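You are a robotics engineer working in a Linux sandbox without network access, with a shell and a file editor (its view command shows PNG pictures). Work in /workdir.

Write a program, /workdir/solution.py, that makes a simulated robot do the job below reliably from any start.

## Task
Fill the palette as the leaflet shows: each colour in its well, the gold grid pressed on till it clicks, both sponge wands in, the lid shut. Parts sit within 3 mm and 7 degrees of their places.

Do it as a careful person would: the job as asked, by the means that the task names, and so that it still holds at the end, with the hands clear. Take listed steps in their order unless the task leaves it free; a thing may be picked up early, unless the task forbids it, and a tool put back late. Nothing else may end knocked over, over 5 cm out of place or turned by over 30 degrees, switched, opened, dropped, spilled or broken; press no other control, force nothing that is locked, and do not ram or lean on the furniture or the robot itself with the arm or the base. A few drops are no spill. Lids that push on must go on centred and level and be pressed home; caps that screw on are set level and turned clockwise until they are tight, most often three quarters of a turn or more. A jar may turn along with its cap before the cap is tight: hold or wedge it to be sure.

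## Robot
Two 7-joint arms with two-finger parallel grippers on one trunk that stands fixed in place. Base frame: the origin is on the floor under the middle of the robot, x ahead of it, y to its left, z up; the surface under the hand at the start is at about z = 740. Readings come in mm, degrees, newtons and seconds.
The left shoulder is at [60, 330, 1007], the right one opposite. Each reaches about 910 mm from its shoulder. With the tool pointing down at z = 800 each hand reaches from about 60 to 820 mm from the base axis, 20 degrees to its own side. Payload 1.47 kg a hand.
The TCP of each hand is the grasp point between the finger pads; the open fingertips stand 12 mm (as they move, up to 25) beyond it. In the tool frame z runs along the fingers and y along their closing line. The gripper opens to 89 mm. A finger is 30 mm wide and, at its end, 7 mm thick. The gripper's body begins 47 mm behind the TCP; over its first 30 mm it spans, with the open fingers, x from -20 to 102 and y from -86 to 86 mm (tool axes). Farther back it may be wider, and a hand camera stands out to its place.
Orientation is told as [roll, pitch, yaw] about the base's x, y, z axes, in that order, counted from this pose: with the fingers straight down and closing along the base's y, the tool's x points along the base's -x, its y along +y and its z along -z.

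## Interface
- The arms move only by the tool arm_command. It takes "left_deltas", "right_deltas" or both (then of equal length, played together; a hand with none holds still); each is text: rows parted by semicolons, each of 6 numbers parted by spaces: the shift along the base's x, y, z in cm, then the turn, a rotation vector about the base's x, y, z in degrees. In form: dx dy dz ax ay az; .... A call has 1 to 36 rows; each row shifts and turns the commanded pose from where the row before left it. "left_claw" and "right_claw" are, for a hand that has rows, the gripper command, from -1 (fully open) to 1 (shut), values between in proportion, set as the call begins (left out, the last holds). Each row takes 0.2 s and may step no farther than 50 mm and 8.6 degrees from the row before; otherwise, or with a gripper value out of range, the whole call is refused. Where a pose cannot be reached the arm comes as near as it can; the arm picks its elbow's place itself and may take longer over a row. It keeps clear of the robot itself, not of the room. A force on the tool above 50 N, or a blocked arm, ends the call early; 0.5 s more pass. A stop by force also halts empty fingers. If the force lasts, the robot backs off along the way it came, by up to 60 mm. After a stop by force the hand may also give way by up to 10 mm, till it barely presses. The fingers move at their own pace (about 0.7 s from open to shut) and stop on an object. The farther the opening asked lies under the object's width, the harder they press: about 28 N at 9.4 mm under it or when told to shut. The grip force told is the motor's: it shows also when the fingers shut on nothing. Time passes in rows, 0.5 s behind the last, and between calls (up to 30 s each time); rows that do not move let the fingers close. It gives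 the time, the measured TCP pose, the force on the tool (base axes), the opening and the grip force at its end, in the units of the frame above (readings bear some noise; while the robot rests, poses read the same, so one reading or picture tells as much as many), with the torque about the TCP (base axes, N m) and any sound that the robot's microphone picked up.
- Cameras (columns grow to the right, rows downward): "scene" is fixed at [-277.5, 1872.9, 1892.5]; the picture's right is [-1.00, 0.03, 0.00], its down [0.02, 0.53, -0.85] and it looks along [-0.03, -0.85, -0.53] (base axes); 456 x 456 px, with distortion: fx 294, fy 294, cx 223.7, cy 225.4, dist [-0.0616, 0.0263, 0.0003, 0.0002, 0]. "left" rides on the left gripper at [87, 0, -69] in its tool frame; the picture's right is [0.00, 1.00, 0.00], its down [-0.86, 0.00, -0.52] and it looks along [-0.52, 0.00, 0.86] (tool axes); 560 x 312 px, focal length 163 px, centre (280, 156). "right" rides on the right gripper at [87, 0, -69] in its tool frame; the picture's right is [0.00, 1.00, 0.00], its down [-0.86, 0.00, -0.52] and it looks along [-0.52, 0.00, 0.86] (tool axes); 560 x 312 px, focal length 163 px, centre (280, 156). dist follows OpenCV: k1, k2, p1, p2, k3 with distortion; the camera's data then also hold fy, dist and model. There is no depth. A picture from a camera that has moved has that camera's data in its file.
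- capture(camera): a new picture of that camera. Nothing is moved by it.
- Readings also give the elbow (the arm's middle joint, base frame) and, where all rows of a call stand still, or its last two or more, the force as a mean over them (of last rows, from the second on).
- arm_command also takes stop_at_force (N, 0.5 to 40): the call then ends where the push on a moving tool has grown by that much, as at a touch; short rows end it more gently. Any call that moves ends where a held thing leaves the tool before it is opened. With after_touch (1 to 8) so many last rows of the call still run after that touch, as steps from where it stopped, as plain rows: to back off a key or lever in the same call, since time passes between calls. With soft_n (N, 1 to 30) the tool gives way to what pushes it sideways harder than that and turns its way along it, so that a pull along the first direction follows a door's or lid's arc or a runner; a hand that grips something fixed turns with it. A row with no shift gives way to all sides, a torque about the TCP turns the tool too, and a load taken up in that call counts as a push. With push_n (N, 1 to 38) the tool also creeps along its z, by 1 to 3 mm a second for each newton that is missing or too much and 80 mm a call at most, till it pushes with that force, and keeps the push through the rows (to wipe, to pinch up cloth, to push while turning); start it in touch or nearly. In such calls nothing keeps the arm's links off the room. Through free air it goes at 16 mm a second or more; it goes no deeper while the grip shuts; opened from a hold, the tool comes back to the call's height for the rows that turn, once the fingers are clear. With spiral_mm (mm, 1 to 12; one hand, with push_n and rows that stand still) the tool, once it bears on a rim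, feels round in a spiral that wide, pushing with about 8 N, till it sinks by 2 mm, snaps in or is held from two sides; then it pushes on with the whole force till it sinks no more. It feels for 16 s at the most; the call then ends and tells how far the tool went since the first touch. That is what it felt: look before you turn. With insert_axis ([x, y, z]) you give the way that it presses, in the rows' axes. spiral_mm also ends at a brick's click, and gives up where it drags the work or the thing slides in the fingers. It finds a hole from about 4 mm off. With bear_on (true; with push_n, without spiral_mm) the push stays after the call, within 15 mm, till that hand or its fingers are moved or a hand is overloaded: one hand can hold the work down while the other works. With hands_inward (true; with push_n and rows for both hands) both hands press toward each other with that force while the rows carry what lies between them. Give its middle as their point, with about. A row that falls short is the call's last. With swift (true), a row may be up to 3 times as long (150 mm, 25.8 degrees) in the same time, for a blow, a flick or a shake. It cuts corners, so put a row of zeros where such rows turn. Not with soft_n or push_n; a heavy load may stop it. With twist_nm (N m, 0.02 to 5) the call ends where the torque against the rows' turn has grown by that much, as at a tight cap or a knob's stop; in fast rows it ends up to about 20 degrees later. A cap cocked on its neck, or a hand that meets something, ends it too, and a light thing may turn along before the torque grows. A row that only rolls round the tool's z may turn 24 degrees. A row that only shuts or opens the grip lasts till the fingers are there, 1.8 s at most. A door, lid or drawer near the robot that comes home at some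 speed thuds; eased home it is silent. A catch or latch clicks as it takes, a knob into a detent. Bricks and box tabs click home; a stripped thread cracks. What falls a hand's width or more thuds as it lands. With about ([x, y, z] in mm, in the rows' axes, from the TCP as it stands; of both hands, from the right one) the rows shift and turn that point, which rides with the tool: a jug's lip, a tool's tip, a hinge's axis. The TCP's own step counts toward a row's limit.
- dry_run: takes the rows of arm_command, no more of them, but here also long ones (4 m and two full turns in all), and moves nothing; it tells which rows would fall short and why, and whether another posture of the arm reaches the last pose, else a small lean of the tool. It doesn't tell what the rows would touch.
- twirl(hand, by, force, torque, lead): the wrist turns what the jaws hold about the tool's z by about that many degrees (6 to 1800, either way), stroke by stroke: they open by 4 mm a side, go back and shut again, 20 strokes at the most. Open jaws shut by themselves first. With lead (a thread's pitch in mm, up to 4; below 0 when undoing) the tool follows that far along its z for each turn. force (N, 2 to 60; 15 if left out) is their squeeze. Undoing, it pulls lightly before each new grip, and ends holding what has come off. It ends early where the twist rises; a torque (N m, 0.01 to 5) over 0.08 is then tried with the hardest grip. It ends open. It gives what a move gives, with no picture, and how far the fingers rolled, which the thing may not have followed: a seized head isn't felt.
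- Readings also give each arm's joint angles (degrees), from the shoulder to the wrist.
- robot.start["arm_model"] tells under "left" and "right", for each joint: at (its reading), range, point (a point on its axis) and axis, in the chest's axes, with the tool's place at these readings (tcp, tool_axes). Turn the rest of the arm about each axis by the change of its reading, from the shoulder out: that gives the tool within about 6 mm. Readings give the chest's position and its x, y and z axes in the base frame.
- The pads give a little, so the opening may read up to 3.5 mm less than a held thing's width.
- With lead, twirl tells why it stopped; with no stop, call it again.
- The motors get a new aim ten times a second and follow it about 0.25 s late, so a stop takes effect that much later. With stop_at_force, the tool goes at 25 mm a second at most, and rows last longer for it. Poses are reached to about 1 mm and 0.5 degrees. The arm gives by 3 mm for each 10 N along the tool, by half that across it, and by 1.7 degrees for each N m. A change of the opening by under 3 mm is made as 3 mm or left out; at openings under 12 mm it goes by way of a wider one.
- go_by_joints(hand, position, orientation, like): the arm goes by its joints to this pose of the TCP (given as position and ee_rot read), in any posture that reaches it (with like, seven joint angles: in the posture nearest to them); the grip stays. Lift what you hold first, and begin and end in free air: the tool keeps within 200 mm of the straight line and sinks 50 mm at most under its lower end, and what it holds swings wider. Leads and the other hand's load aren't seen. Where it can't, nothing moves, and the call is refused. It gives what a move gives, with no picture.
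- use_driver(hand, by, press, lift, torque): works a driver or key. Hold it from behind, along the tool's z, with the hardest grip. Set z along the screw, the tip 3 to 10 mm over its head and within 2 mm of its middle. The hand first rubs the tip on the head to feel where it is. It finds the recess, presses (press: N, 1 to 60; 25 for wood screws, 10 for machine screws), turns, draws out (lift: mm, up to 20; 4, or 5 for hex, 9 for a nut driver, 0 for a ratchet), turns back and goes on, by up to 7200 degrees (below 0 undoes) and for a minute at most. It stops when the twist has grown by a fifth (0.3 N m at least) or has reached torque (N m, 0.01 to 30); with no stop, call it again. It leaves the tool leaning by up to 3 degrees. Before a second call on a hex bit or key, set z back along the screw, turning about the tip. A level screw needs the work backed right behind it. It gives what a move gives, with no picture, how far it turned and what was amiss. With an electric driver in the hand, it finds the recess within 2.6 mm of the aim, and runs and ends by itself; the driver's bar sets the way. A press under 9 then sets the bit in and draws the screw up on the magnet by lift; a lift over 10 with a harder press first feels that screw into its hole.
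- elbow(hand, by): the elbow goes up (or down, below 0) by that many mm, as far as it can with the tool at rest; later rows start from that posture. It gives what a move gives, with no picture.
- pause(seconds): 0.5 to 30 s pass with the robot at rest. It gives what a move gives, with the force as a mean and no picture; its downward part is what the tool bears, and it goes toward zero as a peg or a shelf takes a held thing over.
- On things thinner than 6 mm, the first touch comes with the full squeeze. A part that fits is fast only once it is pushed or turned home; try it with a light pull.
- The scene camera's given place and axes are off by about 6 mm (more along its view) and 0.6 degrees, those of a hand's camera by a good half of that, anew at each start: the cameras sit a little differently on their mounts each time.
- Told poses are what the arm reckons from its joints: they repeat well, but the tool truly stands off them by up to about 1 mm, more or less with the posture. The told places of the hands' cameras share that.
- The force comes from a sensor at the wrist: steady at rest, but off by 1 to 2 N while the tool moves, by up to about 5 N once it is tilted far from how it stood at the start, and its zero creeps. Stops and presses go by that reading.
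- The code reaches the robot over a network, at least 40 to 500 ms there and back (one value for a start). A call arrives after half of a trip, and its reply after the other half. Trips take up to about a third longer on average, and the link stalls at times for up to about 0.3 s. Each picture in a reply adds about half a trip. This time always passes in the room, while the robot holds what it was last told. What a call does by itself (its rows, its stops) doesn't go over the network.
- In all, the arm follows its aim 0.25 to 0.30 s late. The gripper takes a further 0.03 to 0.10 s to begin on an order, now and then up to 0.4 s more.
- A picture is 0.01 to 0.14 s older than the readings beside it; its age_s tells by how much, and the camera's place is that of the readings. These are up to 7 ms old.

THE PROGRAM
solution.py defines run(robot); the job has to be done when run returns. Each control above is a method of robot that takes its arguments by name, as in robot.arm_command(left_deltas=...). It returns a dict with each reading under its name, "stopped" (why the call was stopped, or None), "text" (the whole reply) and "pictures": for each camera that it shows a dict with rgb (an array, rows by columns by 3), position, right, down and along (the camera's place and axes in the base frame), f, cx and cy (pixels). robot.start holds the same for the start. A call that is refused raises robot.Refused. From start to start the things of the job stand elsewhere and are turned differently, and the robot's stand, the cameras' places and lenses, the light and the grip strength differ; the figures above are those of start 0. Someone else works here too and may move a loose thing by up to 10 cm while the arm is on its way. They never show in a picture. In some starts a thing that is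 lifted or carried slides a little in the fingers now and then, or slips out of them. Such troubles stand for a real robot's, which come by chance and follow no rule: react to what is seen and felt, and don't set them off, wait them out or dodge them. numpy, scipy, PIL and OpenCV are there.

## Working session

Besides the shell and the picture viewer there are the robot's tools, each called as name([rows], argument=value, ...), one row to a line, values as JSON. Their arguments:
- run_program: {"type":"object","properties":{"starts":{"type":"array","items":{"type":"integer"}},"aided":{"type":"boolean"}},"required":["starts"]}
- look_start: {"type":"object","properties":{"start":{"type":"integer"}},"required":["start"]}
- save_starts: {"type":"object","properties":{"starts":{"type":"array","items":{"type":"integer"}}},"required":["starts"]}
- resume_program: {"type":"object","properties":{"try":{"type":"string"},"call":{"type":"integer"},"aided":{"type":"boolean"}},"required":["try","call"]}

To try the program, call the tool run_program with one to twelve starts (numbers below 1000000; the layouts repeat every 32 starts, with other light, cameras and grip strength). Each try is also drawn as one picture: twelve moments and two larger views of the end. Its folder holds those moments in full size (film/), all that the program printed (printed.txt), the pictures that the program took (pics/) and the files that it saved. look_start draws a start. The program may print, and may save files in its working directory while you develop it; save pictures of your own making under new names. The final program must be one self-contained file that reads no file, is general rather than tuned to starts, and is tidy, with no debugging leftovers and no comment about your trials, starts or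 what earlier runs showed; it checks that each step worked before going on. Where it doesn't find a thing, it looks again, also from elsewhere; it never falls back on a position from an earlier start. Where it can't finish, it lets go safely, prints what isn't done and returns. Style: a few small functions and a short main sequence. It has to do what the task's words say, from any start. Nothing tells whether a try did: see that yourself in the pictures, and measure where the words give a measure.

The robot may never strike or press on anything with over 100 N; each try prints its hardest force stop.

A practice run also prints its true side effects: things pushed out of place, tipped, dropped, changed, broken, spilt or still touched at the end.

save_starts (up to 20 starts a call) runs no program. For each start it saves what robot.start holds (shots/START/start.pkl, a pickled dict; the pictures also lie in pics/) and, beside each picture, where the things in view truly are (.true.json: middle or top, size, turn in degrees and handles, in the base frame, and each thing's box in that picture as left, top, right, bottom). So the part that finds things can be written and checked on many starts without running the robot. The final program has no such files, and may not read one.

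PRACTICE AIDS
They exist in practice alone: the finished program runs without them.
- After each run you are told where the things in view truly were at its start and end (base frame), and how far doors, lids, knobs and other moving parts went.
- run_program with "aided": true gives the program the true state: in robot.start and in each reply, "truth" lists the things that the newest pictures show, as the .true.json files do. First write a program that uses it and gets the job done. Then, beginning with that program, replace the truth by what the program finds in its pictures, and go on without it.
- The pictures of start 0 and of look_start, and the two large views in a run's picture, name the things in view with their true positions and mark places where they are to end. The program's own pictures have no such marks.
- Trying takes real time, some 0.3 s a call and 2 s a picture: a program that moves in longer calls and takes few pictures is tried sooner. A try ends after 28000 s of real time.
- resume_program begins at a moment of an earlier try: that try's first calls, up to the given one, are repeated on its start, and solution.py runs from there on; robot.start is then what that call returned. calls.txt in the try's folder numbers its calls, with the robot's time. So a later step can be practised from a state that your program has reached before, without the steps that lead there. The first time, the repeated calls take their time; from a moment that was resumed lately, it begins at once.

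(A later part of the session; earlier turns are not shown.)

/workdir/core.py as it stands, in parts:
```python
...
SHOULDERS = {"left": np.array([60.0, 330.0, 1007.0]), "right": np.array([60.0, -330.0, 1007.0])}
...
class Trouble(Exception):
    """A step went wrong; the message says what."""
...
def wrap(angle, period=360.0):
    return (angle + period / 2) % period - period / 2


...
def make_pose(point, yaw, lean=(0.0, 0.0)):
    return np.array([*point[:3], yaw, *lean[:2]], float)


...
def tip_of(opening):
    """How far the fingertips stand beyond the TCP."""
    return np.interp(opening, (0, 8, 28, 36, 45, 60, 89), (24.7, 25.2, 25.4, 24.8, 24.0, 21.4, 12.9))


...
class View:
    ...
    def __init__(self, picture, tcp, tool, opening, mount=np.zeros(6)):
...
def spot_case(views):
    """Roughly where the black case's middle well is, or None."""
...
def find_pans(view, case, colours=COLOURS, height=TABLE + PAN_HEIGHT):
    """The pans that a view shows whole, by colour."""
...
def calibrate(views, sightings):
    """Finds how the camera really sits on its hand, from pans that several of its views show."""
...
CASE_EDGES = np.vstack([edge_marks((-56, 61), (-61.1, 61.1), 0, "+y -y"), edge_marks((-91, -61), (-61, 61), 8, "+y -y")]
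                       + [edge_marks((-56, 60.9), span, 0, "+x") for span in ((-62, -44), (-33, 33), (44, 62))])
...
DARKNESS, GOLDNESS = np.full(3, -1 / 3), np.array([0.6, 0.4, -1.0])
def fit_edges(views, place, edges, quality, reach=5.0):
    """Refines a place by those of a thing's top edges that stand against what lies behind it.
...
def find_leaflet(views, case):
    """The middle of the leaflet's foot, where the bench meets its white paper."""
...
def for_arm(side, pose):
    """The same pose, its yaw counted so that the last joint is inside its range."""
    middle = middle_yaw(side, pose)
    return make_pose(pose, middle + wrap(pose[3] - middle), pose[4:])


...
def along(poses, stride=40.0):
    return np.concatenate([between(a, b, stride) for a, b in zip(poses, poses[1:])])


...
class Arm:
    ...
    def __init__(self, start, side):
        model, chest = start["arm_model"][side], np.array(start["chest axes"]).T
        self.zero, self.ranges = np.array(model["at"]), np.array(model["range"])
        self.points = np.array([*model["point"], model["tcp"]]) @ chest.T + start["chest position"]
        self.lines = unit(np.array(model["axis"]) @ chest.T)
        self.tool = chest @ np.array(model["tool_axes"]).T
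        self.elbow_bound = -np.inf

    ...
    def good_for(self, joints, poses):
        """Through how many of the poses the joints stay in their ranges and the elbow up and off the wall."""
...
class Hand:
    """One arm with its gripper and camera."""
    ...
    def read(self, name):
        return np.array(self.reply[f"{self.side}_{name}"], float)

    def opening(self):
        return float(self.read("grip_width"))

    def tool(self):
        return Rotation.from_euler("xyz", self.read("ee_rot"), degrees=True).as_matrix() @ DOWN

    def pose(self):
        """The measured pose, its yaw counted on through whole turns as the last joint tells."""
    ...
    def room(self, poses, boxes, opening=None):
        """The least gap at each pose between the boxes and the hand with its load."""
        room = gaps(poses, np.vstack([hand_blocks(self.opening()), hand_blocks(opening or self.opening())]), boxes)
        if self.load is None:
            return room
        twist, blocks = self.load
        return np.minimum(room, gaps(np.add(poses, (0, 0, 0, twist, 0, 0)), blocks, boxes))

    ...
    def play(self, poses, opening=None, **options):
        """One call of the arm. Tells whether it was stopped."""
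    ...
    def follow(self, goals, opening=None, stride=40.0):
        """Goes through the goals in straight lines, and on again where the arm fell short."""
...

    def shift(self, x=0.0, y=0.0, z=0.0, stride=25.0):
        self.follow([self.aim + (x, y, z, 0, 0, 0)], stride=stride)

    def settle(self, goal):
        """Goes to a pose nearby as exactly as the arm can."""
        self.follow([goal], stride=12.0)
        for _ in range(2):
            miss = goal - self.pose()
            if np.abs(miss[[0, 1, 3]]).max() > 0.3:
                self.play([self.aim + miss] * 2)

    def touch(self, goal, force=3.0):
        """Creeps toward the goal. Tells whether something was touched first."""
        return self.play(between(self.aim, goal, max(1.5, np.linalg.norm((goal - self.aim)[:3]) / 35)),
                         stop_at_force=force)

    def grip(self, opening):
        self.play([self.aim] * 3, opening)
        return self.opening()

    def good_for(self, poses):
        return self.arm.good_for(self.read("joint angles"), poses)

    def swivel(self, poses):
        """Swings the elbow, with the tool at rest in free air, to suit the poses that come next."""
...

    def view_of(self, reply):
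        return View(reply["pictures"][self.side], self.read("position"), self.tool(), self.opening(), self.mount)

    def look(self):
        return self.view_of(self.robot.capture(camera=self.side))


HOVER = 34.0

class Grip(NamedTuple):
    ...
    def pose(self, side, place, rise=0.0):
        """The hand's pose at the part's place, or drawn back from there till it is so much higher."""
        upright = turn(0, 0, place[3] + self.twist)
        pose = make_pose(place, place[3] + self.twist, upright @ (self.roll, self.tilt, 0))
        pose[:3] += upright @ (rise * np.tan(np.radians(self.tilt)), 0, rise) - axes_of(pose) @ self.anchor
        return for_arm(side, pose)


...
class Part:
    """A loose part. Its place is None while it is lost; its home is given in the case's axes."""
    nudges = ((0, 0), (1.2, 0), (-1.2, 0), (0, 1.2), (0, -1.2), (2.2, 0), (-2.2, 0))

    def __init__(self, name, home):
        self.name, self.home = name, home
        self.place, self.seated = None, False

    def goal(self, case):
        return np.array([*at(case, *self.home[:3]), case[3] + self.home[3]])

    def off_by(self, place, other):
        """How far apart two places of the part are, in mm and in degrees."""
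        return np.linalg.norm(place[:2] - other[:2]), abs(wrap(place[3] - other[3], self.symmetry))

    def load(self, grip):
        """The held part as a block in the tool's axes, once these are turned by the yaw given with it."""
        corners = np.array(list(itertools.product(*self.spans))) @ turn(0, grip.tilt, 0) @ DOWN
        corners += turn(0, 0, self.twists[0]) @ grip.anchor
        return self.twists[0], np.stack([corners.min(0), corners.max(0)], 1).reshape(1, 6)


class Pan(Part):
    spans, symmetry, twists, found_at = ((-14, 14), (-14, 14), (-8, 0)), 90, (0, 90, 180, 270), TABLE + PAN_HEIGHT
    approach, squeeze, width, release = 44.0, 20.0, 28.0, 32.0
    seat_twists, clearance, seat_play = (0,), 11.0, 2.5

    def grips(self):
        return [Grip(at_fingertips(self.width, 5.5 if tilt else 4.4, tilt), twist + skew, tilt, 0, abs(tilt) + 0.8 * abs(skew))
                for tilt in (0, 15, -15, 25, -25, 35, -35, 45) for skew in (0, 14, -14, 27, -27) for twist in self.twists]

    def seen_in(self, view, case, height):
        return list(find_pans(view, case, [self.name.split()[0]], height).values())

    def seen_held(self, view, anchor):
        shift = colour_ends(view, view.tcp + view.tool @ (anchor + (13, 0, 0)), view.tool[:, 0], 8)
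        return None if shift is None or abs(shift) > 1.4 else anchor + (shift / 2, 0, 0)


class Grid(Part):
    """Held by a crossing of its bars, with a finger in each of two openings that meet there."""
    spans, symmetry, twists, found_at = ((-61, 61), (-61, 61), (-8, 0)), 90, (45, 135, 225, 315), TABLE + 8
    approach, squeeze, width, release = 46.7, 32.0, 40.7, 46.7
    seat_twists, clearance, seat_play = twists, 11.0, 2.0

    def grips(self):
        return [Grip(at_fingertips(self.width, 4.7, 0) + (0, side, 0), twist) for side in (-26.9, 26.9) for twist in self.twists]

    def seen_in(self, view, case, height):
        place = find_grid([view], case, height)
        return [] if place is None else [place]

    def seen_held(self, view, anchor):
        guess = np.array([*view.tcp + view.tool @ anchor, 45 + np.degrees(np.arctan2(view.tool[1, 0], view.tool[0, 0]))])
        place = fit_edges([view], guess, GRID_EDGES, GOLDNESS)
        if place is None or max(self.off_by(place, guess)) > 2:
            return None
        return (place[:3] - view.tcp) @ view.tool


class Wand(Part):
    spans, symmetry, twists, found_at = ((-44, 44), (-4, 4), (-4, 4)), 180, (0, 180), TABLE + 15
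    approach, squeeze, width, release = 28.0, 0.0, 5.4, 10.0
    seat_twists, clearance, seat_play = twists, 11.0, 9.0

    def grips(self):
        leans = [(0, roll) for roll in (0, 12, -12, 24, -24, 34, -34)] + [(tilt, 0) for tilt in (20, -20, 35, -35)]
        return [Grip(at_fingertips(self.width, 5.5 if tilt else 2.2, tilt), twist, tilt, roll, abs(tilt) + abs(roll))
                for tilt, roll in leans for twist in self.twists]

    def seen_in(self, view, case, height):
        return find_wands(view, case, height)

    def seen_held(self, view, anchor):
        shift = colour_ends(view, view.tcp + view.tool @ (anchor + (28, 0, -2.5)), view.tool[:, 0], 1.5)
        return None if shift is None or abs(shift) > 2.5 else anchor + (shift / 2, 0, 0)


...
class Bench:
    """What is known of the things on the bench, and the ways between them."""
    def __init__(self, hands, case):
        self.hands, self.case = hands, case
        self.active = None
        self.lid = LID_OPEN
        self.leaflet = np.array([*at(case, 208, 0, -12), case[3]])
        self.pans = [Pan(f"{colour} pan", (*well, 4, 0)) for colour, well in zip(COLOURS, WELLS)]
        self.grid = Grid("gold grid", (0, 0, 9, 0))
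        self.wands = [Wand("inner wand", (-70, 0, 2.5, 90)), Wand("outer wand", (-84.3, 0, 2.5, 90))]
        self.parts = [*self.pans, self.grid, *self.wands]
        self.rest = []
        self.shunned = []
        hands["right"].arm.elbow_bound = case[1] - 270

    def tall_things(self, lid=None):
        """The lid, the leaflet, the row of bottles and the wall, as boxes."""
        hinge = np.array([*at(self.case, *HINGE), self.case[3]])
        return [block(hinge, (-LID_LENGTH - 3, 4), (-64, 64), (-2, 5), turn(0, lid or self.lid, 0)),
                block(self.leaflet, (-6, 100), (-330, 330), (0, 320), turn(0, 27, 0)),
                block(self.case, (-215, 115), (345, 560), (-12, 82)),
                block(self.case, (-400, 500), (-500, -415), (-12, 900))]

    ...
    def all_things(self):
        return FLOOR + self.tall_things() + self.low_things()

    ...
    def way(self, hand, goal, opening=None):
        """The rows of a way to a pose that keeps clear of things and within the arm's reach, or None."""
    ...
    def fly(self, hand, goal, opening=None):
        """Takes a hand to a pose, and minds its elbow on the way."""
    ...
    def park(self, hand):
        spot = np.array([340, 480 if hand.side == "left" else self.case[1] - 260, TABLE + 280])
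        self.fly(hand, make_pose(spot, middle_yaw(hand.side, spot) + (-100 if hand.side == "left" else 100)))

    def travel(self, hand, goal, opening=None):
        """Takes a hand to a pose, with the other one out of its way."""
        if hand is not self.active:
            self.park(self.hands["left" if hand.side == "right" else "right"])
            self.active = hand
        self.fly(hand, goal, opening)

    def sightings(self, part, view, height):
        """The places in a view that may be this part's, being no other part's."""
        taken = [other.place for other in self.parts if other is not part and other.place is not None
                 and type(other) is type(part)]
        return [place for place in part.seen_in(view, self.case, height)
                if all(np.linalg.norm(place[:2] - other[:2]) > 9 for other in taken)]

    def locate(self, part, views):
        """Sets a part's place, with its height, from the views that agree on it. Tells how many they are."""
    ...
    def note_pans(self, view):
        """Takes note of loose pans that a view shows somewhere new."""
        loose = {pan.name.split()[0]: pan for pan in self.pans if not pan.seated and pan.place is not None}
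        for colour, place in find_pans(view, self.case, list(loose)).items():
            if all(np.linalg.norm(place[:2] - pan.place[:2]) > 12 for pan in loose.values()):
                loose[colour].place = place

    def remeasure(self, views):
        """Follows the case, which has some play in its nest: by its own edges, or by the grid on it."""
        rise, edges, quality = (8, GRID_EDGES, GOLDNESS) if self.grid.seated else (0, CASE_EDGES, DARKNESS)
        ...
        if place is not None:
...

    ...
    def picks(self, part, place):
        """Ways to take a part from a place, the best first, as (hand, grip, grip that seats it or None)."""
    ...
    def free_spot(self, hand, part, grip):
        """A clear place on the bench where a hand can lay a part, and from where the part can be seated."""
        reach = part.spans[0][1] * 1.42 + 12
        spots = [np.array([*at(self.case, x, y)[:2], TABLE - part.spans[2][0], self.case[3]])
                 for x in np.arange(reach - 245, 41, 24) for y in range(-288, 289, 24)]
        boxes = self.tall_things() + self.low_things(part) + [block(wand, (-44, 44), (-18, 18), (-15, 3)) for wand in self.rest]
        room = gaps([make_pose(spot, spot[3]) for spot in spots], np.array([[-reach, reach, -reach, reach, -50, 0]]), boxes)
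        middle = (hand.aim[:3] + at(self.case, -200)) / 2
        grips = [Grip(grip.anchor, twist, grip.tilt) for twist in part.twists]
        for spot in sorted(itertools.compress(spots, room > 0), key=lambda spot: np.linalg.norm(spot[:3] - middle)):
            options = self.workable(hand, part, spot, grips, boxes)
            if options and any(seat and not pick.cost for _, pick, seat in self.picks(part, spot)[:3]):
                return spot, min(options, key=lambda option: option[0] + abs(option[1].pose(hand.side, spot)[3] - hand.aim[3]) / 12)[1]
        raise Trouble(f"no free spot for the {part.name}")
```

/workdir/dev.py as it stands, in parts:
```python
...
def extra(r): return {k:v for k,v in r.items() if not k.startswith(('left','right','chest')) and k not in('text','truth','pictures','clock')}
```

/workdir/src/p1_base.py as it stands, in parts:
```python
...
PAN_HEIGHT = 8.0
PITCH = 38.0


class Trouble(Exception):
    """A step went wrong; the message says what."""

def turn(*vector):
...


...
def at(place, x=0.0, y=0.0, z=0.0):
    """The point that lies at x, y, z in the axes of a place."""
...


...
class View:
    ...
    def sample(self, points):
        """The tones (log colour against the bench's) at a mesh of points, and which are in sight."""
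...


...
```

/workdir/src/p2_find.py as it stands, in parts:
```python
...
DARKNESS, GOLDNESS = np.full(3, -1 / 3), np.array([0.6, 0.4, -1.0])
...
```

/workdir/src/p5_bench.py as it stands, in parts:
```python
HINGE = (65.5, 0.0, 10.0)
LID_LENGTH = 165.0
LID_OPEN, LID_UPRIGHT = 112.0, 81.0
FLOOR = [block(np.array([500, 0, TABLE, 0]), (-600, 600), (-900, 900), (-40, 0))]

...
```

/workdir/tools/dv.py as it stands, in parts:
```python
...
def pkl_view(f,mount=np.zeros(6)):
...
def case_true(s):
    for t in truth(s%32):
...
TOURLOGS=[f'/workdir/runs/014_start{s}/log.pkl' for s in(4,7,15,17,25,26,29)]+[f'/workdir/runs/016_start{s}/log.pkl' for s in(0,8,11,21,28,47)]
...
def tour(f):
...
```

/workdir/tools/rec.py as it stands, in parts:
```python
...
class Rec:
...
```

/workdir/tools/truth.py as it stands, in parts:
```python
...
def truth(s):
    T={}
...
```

View /workdir/view/leaflets.png

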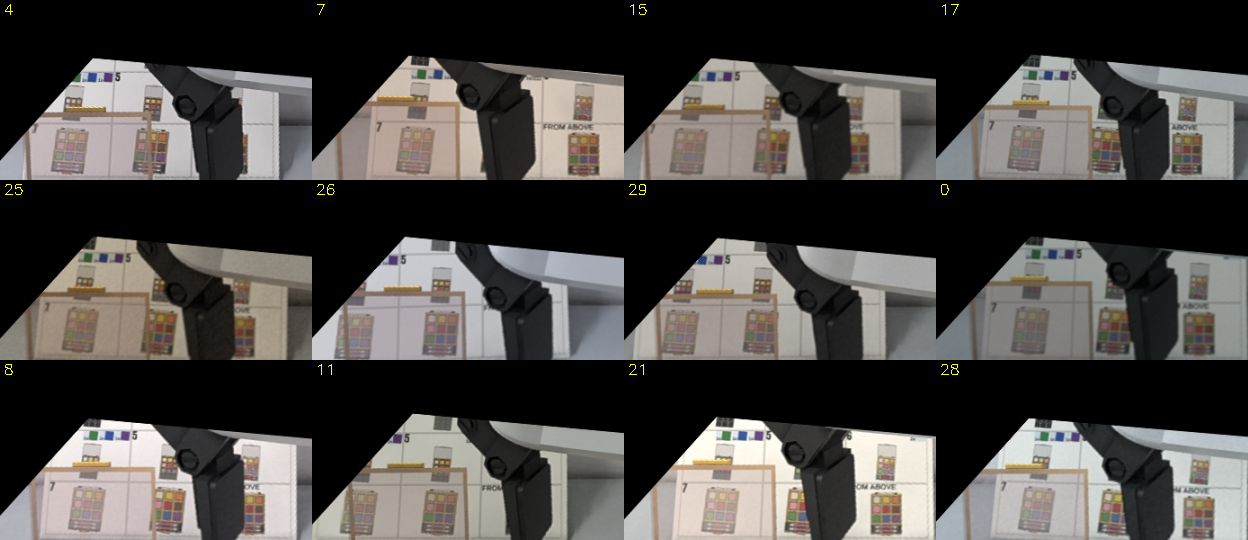

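```bash
cd /workdir
python - <<'E'
import re
p=open('src/p2_find.py').read()
p+='''

def lid_edge(case, angle, y=0.0):
    return at(case, *HINGE + turn(0, angle, 0) @ (-LID_LENGTH, y, 0))


def lid_angle(view, case):
    """How far the lid stands open, by the gold tab in the middle of its edge. None if the tab is not in sight."""
    angles, across = np.arange(60, 125, 0.5), np.arange(-42, 43, 4)
    tones, seen = view.sample(np.array([[lid_edge(case, angle, y) for y in across] for angle in angles]))
    gold = np.clip(tones @ GOLDNESS, 0, 0.7)
    tab, rim = ((gold * seen)[:, part].sum(1) / (seen[:, part].sum(1) + 1) for part in (abs(across) < 20, abs(across) > 24))
    fit = gaussian_filter1d(tab - rim, 1.5)
    return angles[fit.argmax()] if fit.max() > 0.1 else None
'''
open('src/p2_find.py','w').write(p)
p=open('src/p5_bench.py').read()
p=p.replace('''HINGE = (65.5, 0.0, 10.0)
LID_LENGTH = 165.0
LID_OPEN, LID_UPRIGHT = 112.0, 81.0
''','')
open('src/p5_bench.py','w').write(p)
p=open('src/p1_base.py').read()
p=p.replace('''PITCH = 38.0
''','''PITCH = 38.0
HINGE = np.array([65.5, 0.0, 10.0])
LID_LENGTH = 165.0
LID_OPEN, LID_UPRIGHT = 112.0, 81.0
''')
open('src/p1_base.py','w').write(p)
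E
cat > tools/t15.py <<'E'
from dv import *
case=np.array([586.5,-120.2,752,0.])
for n in 'l0 l1 m100 m90 m80 m75 m65'.split():
    v=pkl_view(f'/workdir/runs/013_start1/{n}.pkl'); print(n,[t['now'] for t in v.truth if 'lid' in t['name']],lid_angle(v,case))
for f in TOURLOGS:
    V,T,st=tour(f); s=int(f.split('start')[1].split('/')[0]); case=np.array([*case_true(s),752,0.])
    print(s,[lid_angle(v,case) for v in V])
print({t['now'] for s in range(32) for t in truth(s) if 'lid' in t['name'] and 'now' in t})
E
python tools/t15.py | sed 's/np.float64//g'
```

```text
l0 [112.0] 111.5
l1 [112.0] 111.5
m100 [99.3] 99.5
m90 [89.4] 89.5
m80 [79.8] 79.5
m75 [75.1] 75.0
m65 [71.8] 71.5
4 [(113.0), (111.5), None, (112.0), None, None, (117.5), (109.5), None, None]
7 [None, (115.0), None, None, None, None, (69.5), None, None, None]
15 [(110.5), (111.0), None, (63.0), None, None, (108.5), (109.5), None, None]
17 [(108.0), (113.0), None, (111.0), None, None, (114.5), None, None, None]
25 [(107.0), (113.0), None, (107.0), None, None, (113.5), None, None, None]
26 [(111.5), (112.0), None, (105.0), None, None, (110.5), (63.0), None, None]
29 [(104.5), (112.0), None, None, None, None, None, (84.0), None, None]
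0 [(112.0), None, None, None, None, (113.5), None, None, None, None]
8 [(111.0), None, None, None, (61.0), (111.0), None, (62.0), None, None]
11 [(115.5), (110.5), None, None, (114.0), (112.5), None, (61.0), None, None]
21 [(110.5), (71.0), None, None, None, (113.0), None, (60.0), None, None]
28 [(69.5), None, None, None, (60.0), (94.5), None, (110.5), None, None]
47 [(113.5), (111.0), None, None, (106.5), (111.0), None, (114.0), None, None]
{112.0}
```

```bash
cd /workdir
python - <<'E'
p=open('src/p3_move.py').read()
p=p.replace('''        twist, blocks = self.load
        return''','''        part, grip = self.load
        twist, blocks = part.load(grip)
        return''')
p=p.replace('''    def grip(self, opening):
''','''    def draw_back(self, distance):
        """Backs off along the fingers."""
        self.follow([self.aim - (*distance * self.tool()[:, 2], 0, 0, 0)], stride=12.0)

    def grip(self, opening):
''')
p=p.replace('''    def shift(self, x=0.0, y=0.0, z=0.0, stride=25.0):
        self.follow([self.aim + (x, y, z, 0, 0, 0)], stride=stride)

''','')
open('src/p3_move.py','w').write(p)

p=open('src/p4_parts.py').read()
p=p.replace('''    def __init__(self, name, home):
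        self.name, self.home = name, home
''','''    def __init__(self, name, home, drop=-2.5):
        self.name, self.home, self.drop = name, home, drop
''')
p=p.replace('''    """A loose part. Its place is None while it is lost; its home is given in the case's axes."""''',
'''    """A loose part. Its place is None while it is held or lost.

    Its home is given in the case's axes; it is let go at the first touch, or so far over its home as its drop says.
    """''')
p=p.replace('''    def load(self, grip):
''','''    def fills(self, opening):
        """Whether fingers that were told to squeeze have the part between them."""
        return (self.squeeze + self.width) / 2 < opening < self.width + 2.5

    def load(self, grip):
''')
p=p.replace("seat_twists, clearance, seat_play = (0,), 11.0, 2.5","seat_twists, seat_play = (0,), 2.5")
p=p.replace("seat_twists, clearance, seat_play = twists, 11.0, 2.0","seat_twists, seat_play = twists, 2.0")
p=p.replace("seat_twists, clearance, seat_play = twists, 11.0, 9.0","seat_twists, seat_play = twists, 10.0")
p=p.replace("HOVER = 34.0","HOVER, CLEARANCE = 34.0, 12.0")
open('src/p4_parts.py','w').write(p)

p=open('src/p5_bench.py').read()
p=p.replace('''Grid("gold grid", (0, 0, 9, 0))''','''Grid("gold grid", (0.5, 0, 9, 0))''')
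p=p.replace('''[Wand("inner wand", (-70, 0, 2.5, 90)), Wand("outer wand", (-84.3, 0, 2.5, 90))]''','''[Wand("inner wand", (-70, 0, 2.5, 90), 7.5), Wand("outer wand", (-84.3, 0, 2.5, 90), 2.5)]''')
p=p.replace('''            if options and any(seat and not pick.cost for _, pick, seat in self.picks(part, spot)[:3]):
                return spot, min(options, key=lambda option: option[0] + abs(option[1].pose(hand.side, spot)[3] - hand.aim[3]) / 12)[1]
''','''            if options and any(seat and not pick.cost for _, pick, seat in self.picks(part, spot)[:3]):
                for _, put in sorted(options, key=lambda pair: pair[0] + abs(pair[1].pose(hand.side, spot)[3] - hand.aim[3]) / 12):
                    if self.way(hand, put.pose(hand.side, spot, HOVER)) is not None:
                        return spot, put
''')
open('src/p5_bench.py','w').write(p)
E
cat > src/p6_steps.py <<'E'
OVER_CASE = (0, 0, 90, 0)
STOPS = ([("left", stop) for stop in ((-110, 190, 200, 20), (20, 170, 220, 180), (-90, 180, 150, 100), (-20, 170, 120, 10))]
         + [("right", stop) for stop in ((-90, -20, 210, -260), (40, -100, 220, -180), (-110, -60, 170, -100),
                                         (-20, -190, 200, -20), (-130, 0, 110, -10, (0, 15)), OVER_CASE)])


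def find_case(robot, hands):
    views = [hand.view_of(robot.start) for hand in hands.values()]
    right = hands["right"]
    for change in ((0, 70, 0, -30, 0, 0), (80, 0, 0, 30, 0, 0), (-120, 0, 0, 20, 0, 0), (0, 0, -40, -50, 0, 0)):
        case = spot_case(views)
        if case is not None:
            return case
        right.follow([right.aim + change])
        views.append(right.look())
    raise Trouble("the palette is not to be found")


def tour(bench, stops):
    """Yields the hand and its view at each of the stops that it can get to."""
    for side, stop in stops:
        hand = bench.hands[side]
        try:
            bench.travel(hand, bench.pose(*stop))
        except Trouble as trouble:
            print(trouble)
        else:
            yield hand, hand.look()


def survey(bench):
    """Looks the bench over from all sides, calibrates the cameras and finds the things."""
    visits = list(tour(bench, STOPS))
    views = [view for _, view in visits]
    for hand in bench.hands.values():
        own = [view for owner, view in visits if owner is hand]
        hand.mount = calibrate(own, [find_pans(view, bench.case) for view in own])
    case = spot_case(views)
    case = None if case is None else fit_edges(views[-6:], case, CASE_EDGES, DARKNESS)
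    if case is None:
        raise Trouble("the palette can't be measured")
    bench.case, bench.leaflet = case, find_leaflet(views, case)
    for part in bench.parts:
        bench.locate(part, views)
    bench.rest = [wand.place for wand in bench.wands if wand.place is not None]


def look_for(bench, part):
    """Looks for a lost part from one stop after another, the nearest first."""
    views, near = [], bench.active.aim
    stops = sorted(STOPS, key=lambda stop: np.linalg.norm((bench.pose(*stop[1]) - near)[:4]) + 400 * (stop[0] != bench.active.side))
    for _, view in tour(bench, stops):
        views.append(view)
        if bench.locate(part, views) > 1:
            break
    if part.place is None:
        raise Trouble(f"the {part.name} is not to be found")


def sight(bench, hand, part, place, distance):
    """Looks where a part is that should be within a distance of a place. None if it is not there."""
    view = hand.look()
    bench.note_pans(view)
    for seen in bench.sightings(part, view, place[2]):
        if part.off_by(seen, place)[0] < distance:
            return np.array([*seen[:3], place[3] + wrap(seen[3] - place[3], part.symmetry)])
    return None


def take(bench, part):
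    """Picks a part up. Gives the hand that holds it, and the grip that seats it (None if there is none)."""
    for hand, grip, seat in bench.picks(part, part.place):
        hover = grip.pose(hand.side, part.place, HOVER)
        if bench.way(hand, hover, part.approach) is not None:
            break
    else:
        raise Trouble(f"there is no way to grip the {part.name}")
    bench.shunned.append((hand.side, hover))
    bench.travel(hand, hover, part.approach)
    place = sight(bench, hand, part, part.place, 7.0)
    if place is None or part.off_by(place, part.place)[1] > 10:
        raise Trouble(f"the {part.name} is not where it was")
    low = grip.pose(hand.side, place)
    hand.follow([grip.pose(hand.side, place, CLEARANCE + 8)], stride=12.0)
    hand.touch(low, 5.0)
    if hand.pose()[2] > low[2] + 2:
        raise Trouble(f"the fingers can't get down to the {part.name}")
    if not part.fills(hand.grip(part.squeeze)):
        raise Trouble(f"the fingers missed the {part.name}")
    anchor = (place[:3] - hand.read("position")) @ hand.tool()
    anchor[1] = grip.anchor[1]
    hand.load, part.place = (part, grip._replace(anchor=anchor)), None
    hand.follow([grip.pose(hand.side, place, HOVER)], stride=12.0)
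    bench.shunned.pop()
    return hand, seat and seat._replace(anchor=anchor)


def release(hand, grip, place):
    """Lets the held part go at a place and draws the hand back."""
    part, hand.load = hand.load[0], None
    hand.grip(part.release)
    part.place = place
    hand.follow([hand.aim + grip.pose(hand.side, place, HOVER) - grip.pose(hand.side, place)], stride=12.0)


def lay_aside(bench, hand):
    """Lays the held part on a clear spot of the bench, from where it can be taken anew."""
    spot, grip = bench.free_spot(hand, *hand.load)
    bench.fly(hand, grip.pose(hand.side, spot, HOVER))
    hand.touch(grip.pose(hand.side, spot, -3.0))
    if hand.pose()[2] > grip.pose(hand.side, spot)[2] + 6:
        bench.rest.append(spot + (0, 0, 7, 0))
        raise Trouble("a spot on the bench is not clear")
    release(hand, grip, spot)


def lower_home(bench, hand, part, grip):
    """Lowers the held part into its home, and feels round for that if the part bears on something first."""
    for nudge in part.nudges:
        goal = part.goal(bench.case) + (*nudge, 0, 0)
        hand.settle(grip.pose(hand.side, goal, CLEARANCE))
        hand.touch(grip.pose(hand.side, goal, part.drop))
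        if hand.pose()[2] < grip.pose(hand.side, goal)[2] + part.seat_play:
            return
    raise Trouble(f"the {part.name} does not go in")


def seat(bench, hand, grip):
    """Carries the held part to its home, lets it go there and checks how it sits."""
    part = hand.load[0]
    bench.fly(hand, grip.pose(hand.side, part.goal(bench.case), HOVER))
    hand.follow([grip.pose(hand.side, part.goal(bench.case), CLEARANCE)], stride=12.0)
    view = hand.look()
    anchor = part.seen_held(view, grip.anchor)
    if anchor is None or not part.fills(hand.opening()):
        raise Trouble(f"the {part.name} has moved in the fingers")
    if part is not bench.grid:
        bench.remeasure([view])
    grip = grip._replace(anchor=anchor)
    lower_home(bench, hand, part, grip)
    release(hand, grip, part.goal(bench.case))
    hand.grip(part.approach)
    place = sight(bench, hand, part, part.place, 2.5)
    if place is None or part.off_by(place, part.place)[1] > 5:
        raise Trouble(f"the {part.name} does not sit right")
    part.place, part.seated = place, True


def press(bench, x, opening, height, force):
    """Presses the right hand's fingertips on what stands so high on the case. Tells what was heard."""
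    hand = bench.hands["right"]
    low = bench.pose(x, 0, height + tip_of(opening), 0)
    bench.travel(hand, low + (0, 0, HOVER, 0, 0, 0), opening)
    hand.settle(low + (0, 0, 8, 0, 0, 0))
    hand.touch(low - (0, 0, 4, 0, 0, 0))
    hand.sounds = ""
    hand.play([hand.aim] * 16, push_n=force)
    hand.draw_back(HOVER)
    return hand.sounds


def press_grid(bench):
    if not any(press(bench, x, 31.0, 21.0, force) for x, force in ((0, 30.0), (20, 36.0), (-20, 36.0))):
        bench.grid.seated = False
        raise Trouble("the gold grid does not click in")


def lid_pose(bench, angle, behind, depth):
    """The right hand's pose with the lid's edge so deep between its fingers, and its middle so far behind the edge."""
    lean = turn(0, 0, bench.case[3]) @ (0, -20, 0)
    offset = turn(*lean) @ turn(0, 0, bench.case[3]) @ (behind, 0, tip_of(24) - depth)
    return for_arm("right", make_pose(lid_edge(bench.case, angle) + offset, bench.case[3] - 90, lean))


def astride(bench, angle, push=0, depth=12.0):
    """The pose astride the standing lid: clear of it (push 0), drawing it on (-1) or pushing it back (1)."""
    slant = 12 * np.tan(np.radians(max(angle - 70, 0)))
    return lid_pose(bench, angle, {0: -slant / 2, -1: -10, 1: 10 - slant}[push], depth)


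def over_lid(bench):
    """Takes the right hand over the lid's edge and measures how far the lid stands open."""
    hand = bench.hands["right"]
    for _ in range(2):
        bench.travel(hand, astride(bench, bench.lid, 0, -30.0), 24.0)
        angle = lid_angle(hand.look(), bench.case)
        if angle is not None and abs(angle - bench.lid) < 3:
            return hand
        bench.lid = angle or LID_OPEN + LID_UPRIGHT - bench.lid
    raise Trouble("the lid is not where it should be")


def swing_lid(bench, angle):
    """Sets the open lid upright, to get at what lies behind it, or leans it back again."""
    if abs(bench.lid - angle) < 5:
        return
    hand, push = over_lid(bench), np.sign(angle - bench.lid)
    end = min(angle, LID_OPEN - 1)
    poses = [astride(bench, bench.lid), *(astride(bench, step, push) for step in np.linspace(bench.lid, end, 5)),
             astride(bench, end), astride(bench, end, 0, -30.0)]
    hand.prepare(poses)
    bench.lid = end
    hand.follow(poses, stride=6.0)
    over_lid(bench)


def shut_lid(bench):
    """Draws the lid on till it tips, eases it down on the front finger and lets it click shut."""
    if bench.lid:
        hand = over_lid(bench)
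        drawing = [astride(bench, bench.lid), *(astride(bench, step, -1) for step in np.linspace(bench.lid, 75, 5)),
                   lid_pose(bench, 65, 10, 12), lid_pose(bench, 55, 10, 12)]
        easing = [lid_pose(bench, angle, 21, depth + 1.4)
                  for angle, depth in ((55, 12), (45, 12), (35, 12), (25, 11), (15, 9), (10, 7), (5, 5), (2, 3), (0, 0))]
        hand.prepare(drawing + easing)
        hand.follow(drawing, stride=8.0)
        hand.sounds, bench.lid = "", 0.0
        hand.follow(easing, 45.0, 5.0)
        hand.follow([easing[-1] - (8, 0, 0, 0, 0, 0)], stride=2.0)
        hand.follow([hand.aim + (0, 0, 50, 0, 0, 0)])
        if "click" in hand.sounds:
            return
    if "click" not in press(bench, -80, 0.0, 23.5, 12.0):
        raise Trouble("the lid does not click shut")


def advance(bench, part):
    """Does the next thing that brings a part nearer to its home."""
    if part.place is None:
        look_for(bench, part)
    hidden = [other for other in bench.parts if not other.seated and other.place is not None and bench.hidden(other)]
    swing_lid(bench, LID_UPRIGHT if hidden else LID_OPEN)
    bench.wanted = hidden[0] if hidden else part
    if bench.wanted is bench.grid:
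        bench.remeasure([view for _, view in tour(bench, [("right", OVER_CASE)])])
    hand, grip = take(bench, bench.wanted)
    if hidden or grip is None:
        return lay_aside(bench, hand)
    seat(bench, hand, grip)
    if part is bench.grid:
        press_grid(bench)


def recover(bench):
    """After a trouble, gets the hand clear and empty. A part that it does not hold has to be looked for."""
    hand, part = bench.active, bench.wanted
    if hand.load and part.fills(hand.grip(part.squeeze)):
        hand.draw_back(max(HOVER - hand.room(hand.aim, bench.all_things())[0], 1))
        return lay_aside(bench, hand)
    hand.load = None
    if part is not None and not part.seated:
        hand.grip(max(hand.opening(), part.release))
        part.place = None
    hand.draw_back(max(HOVER - hand.room(hand.aim, bench.all_things())[0], 1))


def persist(bench, step, done, tries):
    """Repeats a step till something is done, and recovers from troubles on the way."""
    for _ in range(tries):
        try:
            if bench.upset:
                recover(bench)
            bench.upset, bench.wanted = False, None
            step()
            if done():
                return
        except Trouble as trouble:
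            print(trouble)
            bench.upset = True
    raise Trouble("giving up")


def run(robot):
    hands = {side: Hand(robot, side) for side in SHOULDERS}
    bench = Bench(hands, find_case(robot, hands))
    survey(bench)
    for part in bench.parts:
        persist(bench, lambda: advance(bench, part), lambda: part.seated, 12)
    persist(bench, lambda: shut_lid(bench), lambda: True, 3)
    bench.park(bench.active)
E
python - <<'E'
p=open('/workdir/src/p3_move.py').read()
p=p.replace('''    def view_of(self, reply):''','''    def prepare(self, goals):
        poses = along([self.aim, *goals], 15.0)
        if self.good_for(poses) < len(poses):
            self.swivel(poses)

    def view_of(self, reply):''')
open('/workdir/src/p3_move.py','w').write(p)
p=open('/workdir/src/p5_bench.py').read()
p=p.replace('''        self.active = None
''','''        self.active, self.wanted, self.upset = None, None, False
''')
p=p.replace("turn(0, lid or self.lid, 0)","turn(0, self.lid if lid is None else lid, 0)")
open('/workdir/src/p5_bench.py','w').write(p)
E
cat > tools/devsol.py <<'E'
import sys,time; sys.path[:0]=['/workdir','/workdir/tools']
import core, numpy as np
from rec import Rec
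import spy
def run(robot):
    robot=Rec(robot); spy.install(core,robot)
    core.run(robot)
E
cat > tools/spy.py <<'E'
"""dev: notes in trace.txt on entering the steps, and truth comparisons"""
import numpy as np,time,builtins
def install(core,robot):
    t=robot.t
    def note(*a): print('#',*a,file=t,flush=True)
    def pr(*a): builtins.print(f'[{robot.n}]',*a); note('PRINT',*a)
    core.print=pr
    def fmt(x):
        if isinstance(x,np.ndarray): return str(x.round(1).tolist())
        if isinstance(x,core.Grip): return f'G({fmt(x.anchor)},{x.twist},{x.tilt},{x.roll})'
        if isinstance(x,core.Part): return f'{x.name}@{fmt(x.place)}'
        if isinstance(x,core.Hand): return x.side
        if isinstance(x,(tuple,list)): return '('+','.join(map(fmt,x))+')'
        if isinstance(x,(core.Bench,core.View)): return '.'
        if isinstance(x,float): return f'{x:.2f}'
        return str(x)
    def wrapf(owner,name,extra=None):
        f=getattr(owner,name)
        def g(*a,**k):
            note('>',name,*map(fmt,a)); t0=time.process_time()
            r=f(*a,**k); note('<',name,fmt(r),extra(*a) if extra else '',f'cpu {time.process_time()-t0:.1f}'); return r
        setattr(owner,name,g)
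    for n in 'look_for sight take release lay_aside lower_home seat press over_lid shut_lid recover lid_angle'.split(): wrapf(core,n)
    wrapf(core,'survey',lambda b:fmt([b.case,b.leaflet,*b.parts]))
    wrapf(core.Bench,'remeasure',lambda b,*a:fmt(b.case))
    for c in(core.Pan,core.Grid,core.Wand): wrapf(c,'seen_held')
E
python tools/dv.py && cp tools/devsol.py solution.py
```

```text
(no output)
```

run_program(starts=[1], aided=true)

```text
start 1: the program crashed; ended at 788 s after 417 calls; force stops 0; side effects: none; picture: runs/017_start1/film.png
truly, at the start (base frame, mm): cream colour pan middle [493.0, 14.0, 744.0], turned -87.0 degrees; yellow colour pan middle [645.0, -290.0, 744.0], turned 35.0 degrees; orange colour pan middle [628.0, -402.0, 744.0], turned -3.0 degrees; pink colour pan middle [409.0, 33.0, 744.0], turned -93.0 degrees; red colour pan middle [384.0, -47.0, 744.0], turned 28.0 degrees; brown colour pan middle [440.0, 133.0, 744.0], turned -131.0 degrees; green colour pan middle [392.0, -366.0, 744.0], turned -16.0 degrees; blue colour pan middle [543.0, 153.0, 744.0], turned 144.0 degrees; purple colour pan middle [416.0, -171.0, 744.0], turned 66.0 degrees; sponge wand middle [494.0, -336.0, 755.0], turned -149.0 degrees; sponge wand middle [531.0, -314.0, 755.0], turned -149.0 degrees; gold grid middle [687.0, 107.0, 744.0], turned 90.0 degrees; serum bottle middle [526.0, 250.0, 778.0], turned -84.0 degrees; balm stick middle [396.0, 250.0, 771.0], turned -84.0 degrees; cream jar middle [461.0, 250.0, 760.0], turned -84.0 degrees; palette lid middle [681.0, -120.0, 839.0], turned to 112.0 degrees (shut 0.0, open 112.0)
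truly, at the end (base frame, mm): cream colour pan middle [625.0, -81.0, 752.0], turned -90.0 degrees; yellow colour pan middle [625.0, -119.0, 752.0], turned 90.0 degrees; orange colour pan middle [625.0, -158.0, 752.0], turned 90.0 degrees; pink colour pan middle [587.0, -81.0, 752.0], turned -90.0 degrees; red colour pan middle [587.0, -119.0, 752.0], turned 90.0 degrees; brown colour pan middle [587.0, -158.0, 752.0], turned -90.0 degrees; green colour pan middle [549.0, -81.0, 752.0], turned 0.0 degrees; blue colour pan middle [549.0, -119.0, 752.0], turned 90.0 degrees; purple colour pan middle [549.0, -157.0, 752.0], turned 90.0 degrees; sponge wand middle [531.0, -314.0, 755.0], turned -149.0 degrees; gold grid middle [587.0, -120.0, 756.0], turned 90.0 degrees; palette case middle [573.0, -120.0, 754.0], turned -90.0 degrees; palette lid middle [682.0, -120.0, 839.0], turned to 112.0 degrees (shut 0.0, open 112.0); applicator rest middle [512.0, -325.0, 748.0], turned -59.0 degrees; leaflet middle [880.0, -199.0, 873.0], turned -89.0 degrees; balm stick middle [396.0, 250.0, 771.0], turned -84.0 degrees
truly, parts that move: palette lid turns from 0 (shut) to 112 (open) degrees: 112 at the start, 110.9 to 112 on the way, 112 at the end
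[160] the purple pan has moved in the fingers
[223] the gold grid does not go in
[269] the gold grid does not go in
[314] the gold grid does not go in
[357] the gold grid does not go in
[396] the right hand was stopped on its way
[399] there is no way to grip the gold grid
[402] there is no way to grip the gold grid
[405] there is no way to grip the gold grid
[408] there is no way to grip the gold grid
[411] there is no way to grip the gold grid
[414] there is no way to grip the gold grid
[417] there is no way to grip the gold grid
Traceback (most recent call last):
  File "solution.py", line 7, in run
    core.run(robot)
    ~~~~~~~~^^^^^^^
  File "/workdir/core.py", line 1213, in run
    persist(bench, lambda: advance(bench, part), lambda: part.seated, 12)
    ~~~~~~~^^^^^^^^^^^^^^^^^^^^^^^^^^^^^^^^^^^^^^^^^^^^^^^^^^^^^^^^^^^^^^
  File "/workdir/core.py", line 1205, in persist
    raise Trouble("giving up")
core.Trouble: giving up
```

```bash
cd /workdir; grep -E "seen_held|remeasure|< sight|> sight" runs/017_start1/trace.txt | grep -E "<" | cut -c1-150 | head -48; awk '$1>=186 && $1<=223 || /^#/ && p {print} {if ($1==186) p=1; if ($1==223) p=0}' runs/017_start1/trace.txt | cut -c1-175
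```

```text
# < sight [494.3, 13.9, 748.0, 2.8]  cpu 0.2
# < seen_held [0.8, 0.0, 21.7]  cpu 0.0
# < remeasure None [587.3, -119.8, 752.0, -0.4] cpu 0.0
# < sight [626.7, -81.9, 756.0, -0.6]  cpu 0.2
# < sight [645.8, -290.5, 748.0, 35.3]  cpu 0.2
# < seen_held [-0.0, 0.0, 21.6]  cpu 0.0
# < remeasure None [587.8, -120.1, 752.0, -0.2] cpu 0.0
# < sight [626.0, -119.9, 756.0, -0.4]  cpu 0.2
# < sight [628.9, -402.4, 748.0, -4.0]  cpu 0.2
# < seen_held [-0.9, 0.0, 21.7]  cpu 0.0
# < remeasure None [587.6, -120.3, 752.0, 0.2] cpu 0.0
# < sight [625.9, -158.6, 756.0, -0.1]  cpu 0.2
# < sight [410.4, 32.5, 748.0, -3.4]  cpu 0.2
# < seen_held [0.6, 0.0, 21.6]  cpu 0.0
# < remeasure None [587.9, -119.9, 752.0, 0.1] cpu 0.0
# < sight [588.7, -82.5, 756.0, 0.5]  cpu 0.2
# < sight [385.7, -47.7, 748.0, 28.2]  cpu 0.2
# < seen_held [-0.2, 0.0, 21.4]  cpu 0.0
# < remeasure None [587.9, -120.3, 752.0, -0.1] cpu 0.0
# < sight [588.1, -120.5, 756.0, -0.4]  cpu 0.1
# < sight [440.9, 133.0, 748.0, -40.3]  cpu 0.1
# < seen_held [0.5, 0.0, 22.1]  cpu 0.0
# < remeasure None [587.8, -120.3, 752.0, -0.0] cpu 0.0
# < sight [588.4, -158.4, 756.0, 0.5]  cpu 0.1
# < sight [393.2, -366.6, 748.0, -16.3]  cpu 0.1
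# < seen_held [-0.6, 0.0, 21.1]  cpu 0.0
# < remeasure None [589.3, -119.9, 752.0, -0.1] cpu 0.0
# < sight [550.0, -81.5, 756.0, 0.1]  cpu 0.1
# < sight [543.9, 152.1, 748.0, -35.9]  cpu 0.1
# < seen_held [-1.0, 0.0, 22.3]  cpu 0.0
# < remeasure None [587.7, -121.0, 752.0, -0.3] cpu 0.0
# < sight [550.7, -120.5, 756.0, 0.3]  cpu 0.1
# < sight [417.2, -172.4, 748.0, -23.7]  cpu 0.1
# < seen_held None  cpu 0.0
# < sight [446.3, -145.2, 748.0, 0.3]  cpu 0.1
# < seen_held [-0.1, 0.0, 21.3]  cpu 0.0
# < remeasure None [587.1, -121.5, 752.0, 0.1] cpu 0.0
# < sight [550.2, -158.2, 756.0, -0.4]  cpu 0.1
# < remeasure None [587.8, -120.3, 752.0, 0.0] cpu 0.0
# < sight [688.1, 106.8, 748.0, -0.2]  cpu 0.1
# < seen_held [0.4, -27.4, 19.7]  cpu 0.0
# < remeasure None [587.8, -120.7, 752.0, 0.1] cpu 0.0
# < sight [466.1, 72.8, 748.0, 0.1]  cpu 0.1
# < seen_held [-0.9, 27.3, 20.1]  cpu 0.0
# < remeasure None [588.3, -120.3, 752.0, -0.1] cpu 0.0
# < sight [465.5, 71.4, 748.0, 0.2]  cpu 0.1
# < seen_held [0.3, -27.7, 19.2]  cpu 0.0
# < remeasure None [587.6, -120.1, 752.0, -0.2] cpu 0.0
186 arm_command left 16 {'left_claw': -0.05} 384.8 [669.6, 126.0, 800.6] [0.1, 0.0, 45.2] F [0.2, -0.5, -0.3] w 46.8 J [12, 45, 9, 81, -8, 55, -112] E [296, 272, 1179]  
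# > sight . left gold grid@[688.0, 106.5, 748.0, -0.1] [688.0, 106.5, 748.0, -0.1] 7.00
187 capture left taken
# < sight [688.1, 106.8, 748.0, -0.2]  cpu 0.1
188 arm_command left 3 {} 387.1 [670.3, 126.1, 787.5] [0.0, 0.0, 44.8] F [-0.1, -0.2, -0.2] w 46.8 J [12, 46, 9, 81, -8, 54, -112] E [300, 272, 1174]  
189 arm_command left 14 {'stop_at_force': 5.0} 390.9 [670.4, 126.3, 767.6] [0.0, 0.0, 44.7] F [0.1, -0.1, -0.1] w 46.8 J [12, 48, 9, 81, -9, 52, -112] E [305, 271, 1165]  
190 arm_command left 3 {'left_claw': 0.28} 392.8 [670.3, 126.3, 767.7] [0.0, 0.0, 44.7] F [0.0, -0.3, 0.0] w 40.7 J [12, 48, 9, 81, -9, 52, -112] E [305, 271, 1166]  
191 arm_command left 4 {} 394.6 [669.2, 126.1, 801.9] [0.1, 0.0, 44.8] F [-0.1, -0.3, -0.6] w 40.7 J [11, 44, 10, 81, -8, 56, -112] E [296, 274, 1180]  
# < take (left,G([1.1, -26.9, 19.7],45,0.0,0.0))  cpu 0.2
# > seat . left G([1.1, -26.9, 19.7],45,0.0,0.0)
192 arm_command left 14 {} 398.4 [569.9, -99.5, 814.6] [0.0, 0.0, 44.8] F [0.0, -0.3, -0.8] w 40.7 J [31, 49, 14, 71, -12, 61, -89] E [272, 187, 1159]  
193 arm_command left 3 {} 400.0 [569.9, -100.7, 792.7] [-0.1, 0.0, 45.3] F [-0.5, -0.3, -0.4] w 40.7 J [31, 51, 14, 71, -12, 59, -88] E [276, 184, 1151]  
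194 capture left taken
# > seen_held gold grid@None . [1.1, -26.9, 19.7]
# < seen_held [0.4, -27.4, 19.7]  cpu 0.0
# > lower_home . left gold grid@None G([0.4, -27.4, 19.7],45,0.0,0.0)
195 arm_command left 2 {} 402.1 [569.9, -100.7, 792.7] [-0.1, 0.0, 45.3] F [-0.5, -0.3, -0.3] w 40.7 J [31, 51, 14, 71, -12, 59, -88] E [276, 184, 1151]  
196 arm_command left 2 {} 403.5 [569.0, -100.8, 792.5] [-0.1, -0.1, 44.7] F [0.0, -0.9, -0.6] w 40.7 J [31, 51, 14, 72, -13, 59, -89] E [276, 184, 1152]  
197 arm_command left 2 {} 404.9 [569.0, -99.7, 793.0] [0.1, 0.2, 44.7] F [0.1, -0.5, 0.4] w 40.7 J [31, 51, 14, 71, -12, 59, -89] E [276, 185, 1151]  
198 arm_command left 10 {'stop_at_force': 3.0} 406.4 [569.3, -100.1, 792.9] [0.2, 0.3, 44.8] F [-0.6, 0.1, 0.9] w 40.7 J [31, 51, 14, 71, -12, 59, -89] E [277, 185, 1150] stop
199 arm_command left 2 {} 407.9 [570.1, -100.1, 793.1] [0.2, 0.2, 45.3] F [-0.3, -0.1, -0.3] w 40.7 J [31, 51, 14, 71, -12, 59, -88] E [277, 184, 1150]  
200 arm_command left 2 {} 409.3 [569.9, -101.3, 792.7] [-0.1, -0.2, 44.8] F [-0.2, 0.0, -0.9] w 40.7 J [31, 51, 14, 71, -13, 59, -88] E [276, 184, 1151]  
201 arm_command left 2 {} 410.6 [570.3, -100.0, 792.3] [-0.1, -0.1, 45.2] F [-1.2, -0.7, -0.4] w 40.7 J [31, 51, 14, 71, -13, 59, -88] E [276, 184, 1151]  
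202 arm_command left 10 {'stop_at_force': 3.0} 412.2 [570.2, -100.1, 792.0] [-0.2, -0.2, 45.3] F [-1.3, 0.1, 0.6] w 40.7 J [31, 51, 14, 72, -13, 59, -88] E [276, 185, 1151] st
203 arm_command left 2 {} 413.7 [568.6, -100.6, 792.7] [0.0, 0.1, 44.8] F [0.3, 0.0, -0.5] w 40.7 J [31, 51, 14, 72, -13, 59, -89] E [276, 185, 1151]  
204 arm_command left 2 {} 415.2 [567.4, -100.7, 792.5] [0.1, 0.2, 44.7] F [0.0, -0.3, -0.7] w 40.7 J [31, 51, 14, 72, -12, 59, -89] E [276, 185, 1152]  
205 arm_command left 2 {} 416.6 [568.0, -100.9, 792.5] [0.2, -0.4, 45.1] F [-1.5, -0.7, -1.2] w 40.7 J [32, 51, 14, 71, -13, 59, -88] E [275, 183, 1151]  
206 arm_command left 10 {'stop_at_force': 3.0} 418.2 [568.0, -100.5, 791.3] [0.3, -0.5, 45.2] F [-1.4, 0.1, -1.1] w 40.7 J [32, 51, 14, 71, -13, 59, -88] E [275, 183, 1151] st
207 arm_command left 2 {} 419.6 [568.5, -100.3, 791.8] [-0.1, 0.4, 44.8] F [-3.1, 0.0, -0.8] w 40.7 J [31, 51, 14, 72, -12, 59, -89] E [276, 186, 1152]  
208 arm_command left 2 {} 421.0 [570.4, -99.1, 794.0] [-0.4, -0.1, 45.3] F [-0.1, -0.3, -0.6] w 40.7 J [31, 51, 14, 72, -13, 58, -88] E [276, 186, 1153]  
209 arm_command left 2 {} 422.4 [569.2, -99.5, 793.1] [0.3, 0.1, 44.8] F [-0.3, -0.2, -0.2] w 40.7 J [31, 51, 14, 71, -13, 59, -89] E [276, 185, 1151]  
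210 arm_command left 10 {'stop_at_force': 3.0} 423.9 [570.0, -99.9, 792.7] [0.1, 0.1, 44.8] F [-0.4, -0.1, 0.8] w 40.7 J [31, 51, 14, 71, -13, 59, -89] E [277, 185, 1150] stop
211 arm_command left 2 {} 425.3 [568.3, -100.9, 792.6] [0.1, 0.0, 44.8] F [-0.1, -0.1, -0.4] w 40.7 J [31, 51, 14, 71, -13, 59, -88] E [276, 184, 1151]  
212 arm_command left 2 {} 426.8 [568.0, -102.4, 792.0] [0.3, 0.1, 45.2] F [-2.6, 0.1, -0.3] w 40.7 J [31, 52, 14, 71, -13, 60, -88] E [276, 183, 1149]  
213 arm_command left 2 {} 428.1 [568.1, -102.2, 791.6] [0.0, 0.2, 44.9] F [-4.8, 0.8, -0.3] w 40.7 J [31, 51, 14, 71, -13, 59, -88] E [276, 184, 1150]  
214 arm_command left 10 {'stop_at_force': 3.0} 429.7 [568.1, -101.8, 790.1] [-0.3, 0.1, 45.0] F [-3.4, 0.1, 0.1] w 40.7 J [31, 51, 14, 72, -13, 58, -88] E [276, 185, 1151] sto
215 arm_command left 2 {} 431.1 [568.6, -101.6, 791.4] [0.5, 0.3, 44.8] F [-7.2, -1.0, -0.9] w 40.7 J [31, 52, 14, 70, -13, 60, -89] E [278, 183, 1147]  
216 arm_command left 2 {} 432.5 [569.9, -101.5, 791.1] [0.4, 0.4, 44.8] F [-8.9, -1.2, -1.5] w 40.7 J [31, 52, 14, 70, -12, 60, -89] E [278, 184, 1147]  
217 arm_command left 2 {} 433.8 [576.1, -99.8, 797.5] [-0.9, -0.5, 45.2] F [-6.0, -0.2, 2.7] w 40.7 J [31, 51, 14, 71, -13, 59, -88] E [276, 185, 1152]  
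218 arm_command left 2 {} 435.2 [573.1, -100.7, 794.3] [-0.4, -0.4, 45.0] F [-4.9, 0.6, 3.1] w 40.7 J [31, 52, 14, 71, -13, 59, -88] E [277, 184, 1150]  
219 arm_command left 10 {'stop_at_force': 3.0} 436.9 [571.2, -101.0, 793.7] [-0.5, -0.4, 44.8] F [-3.3, -0.8, 0.0] w 40.7 J [31, 51, 14, 71, -13, 59, -88] E [276, 185, 1151] s
220 arm_command left 2 {} 438.2 [569.7, -98.4, 792.9] [0.5, -0.2, 45.6] F [0.3, -0.1, 0.3] w 40.7 J [31, 51, 14, 71, -13, 60, -88] E [276, 184, 1150]  
221 arm_command left 2 {} 439.6 [566.1, -101.0, 791.3] [0.1, 0.1, 45.0] F [-0.2, -0.2, -0.8] w 40.7 J [31, 51, 14, 72, -13, 59, -88] E [276, 185, 1152]  
222 arm_command left 2 {} 441.0 [567.2, -100.7, 793.5] [0.0, 0.1, 45.0] F [-0.2, -0.3, -0.9] w 40.7 J [31, 51, 14, 72, -13, 59, -88] E [276, 185, 1153]  
223 arm_command left 11 {'stop_at_force': 3.0} 443.4 [566.8, -100.8, 787.3] [0.1, 0.1, 45.0] F [-0.4, -0.4, 0.3] w 40.7 J [31, 51, 14, 72, -13, 58, -88] E [277, 185, 1150] sto
```

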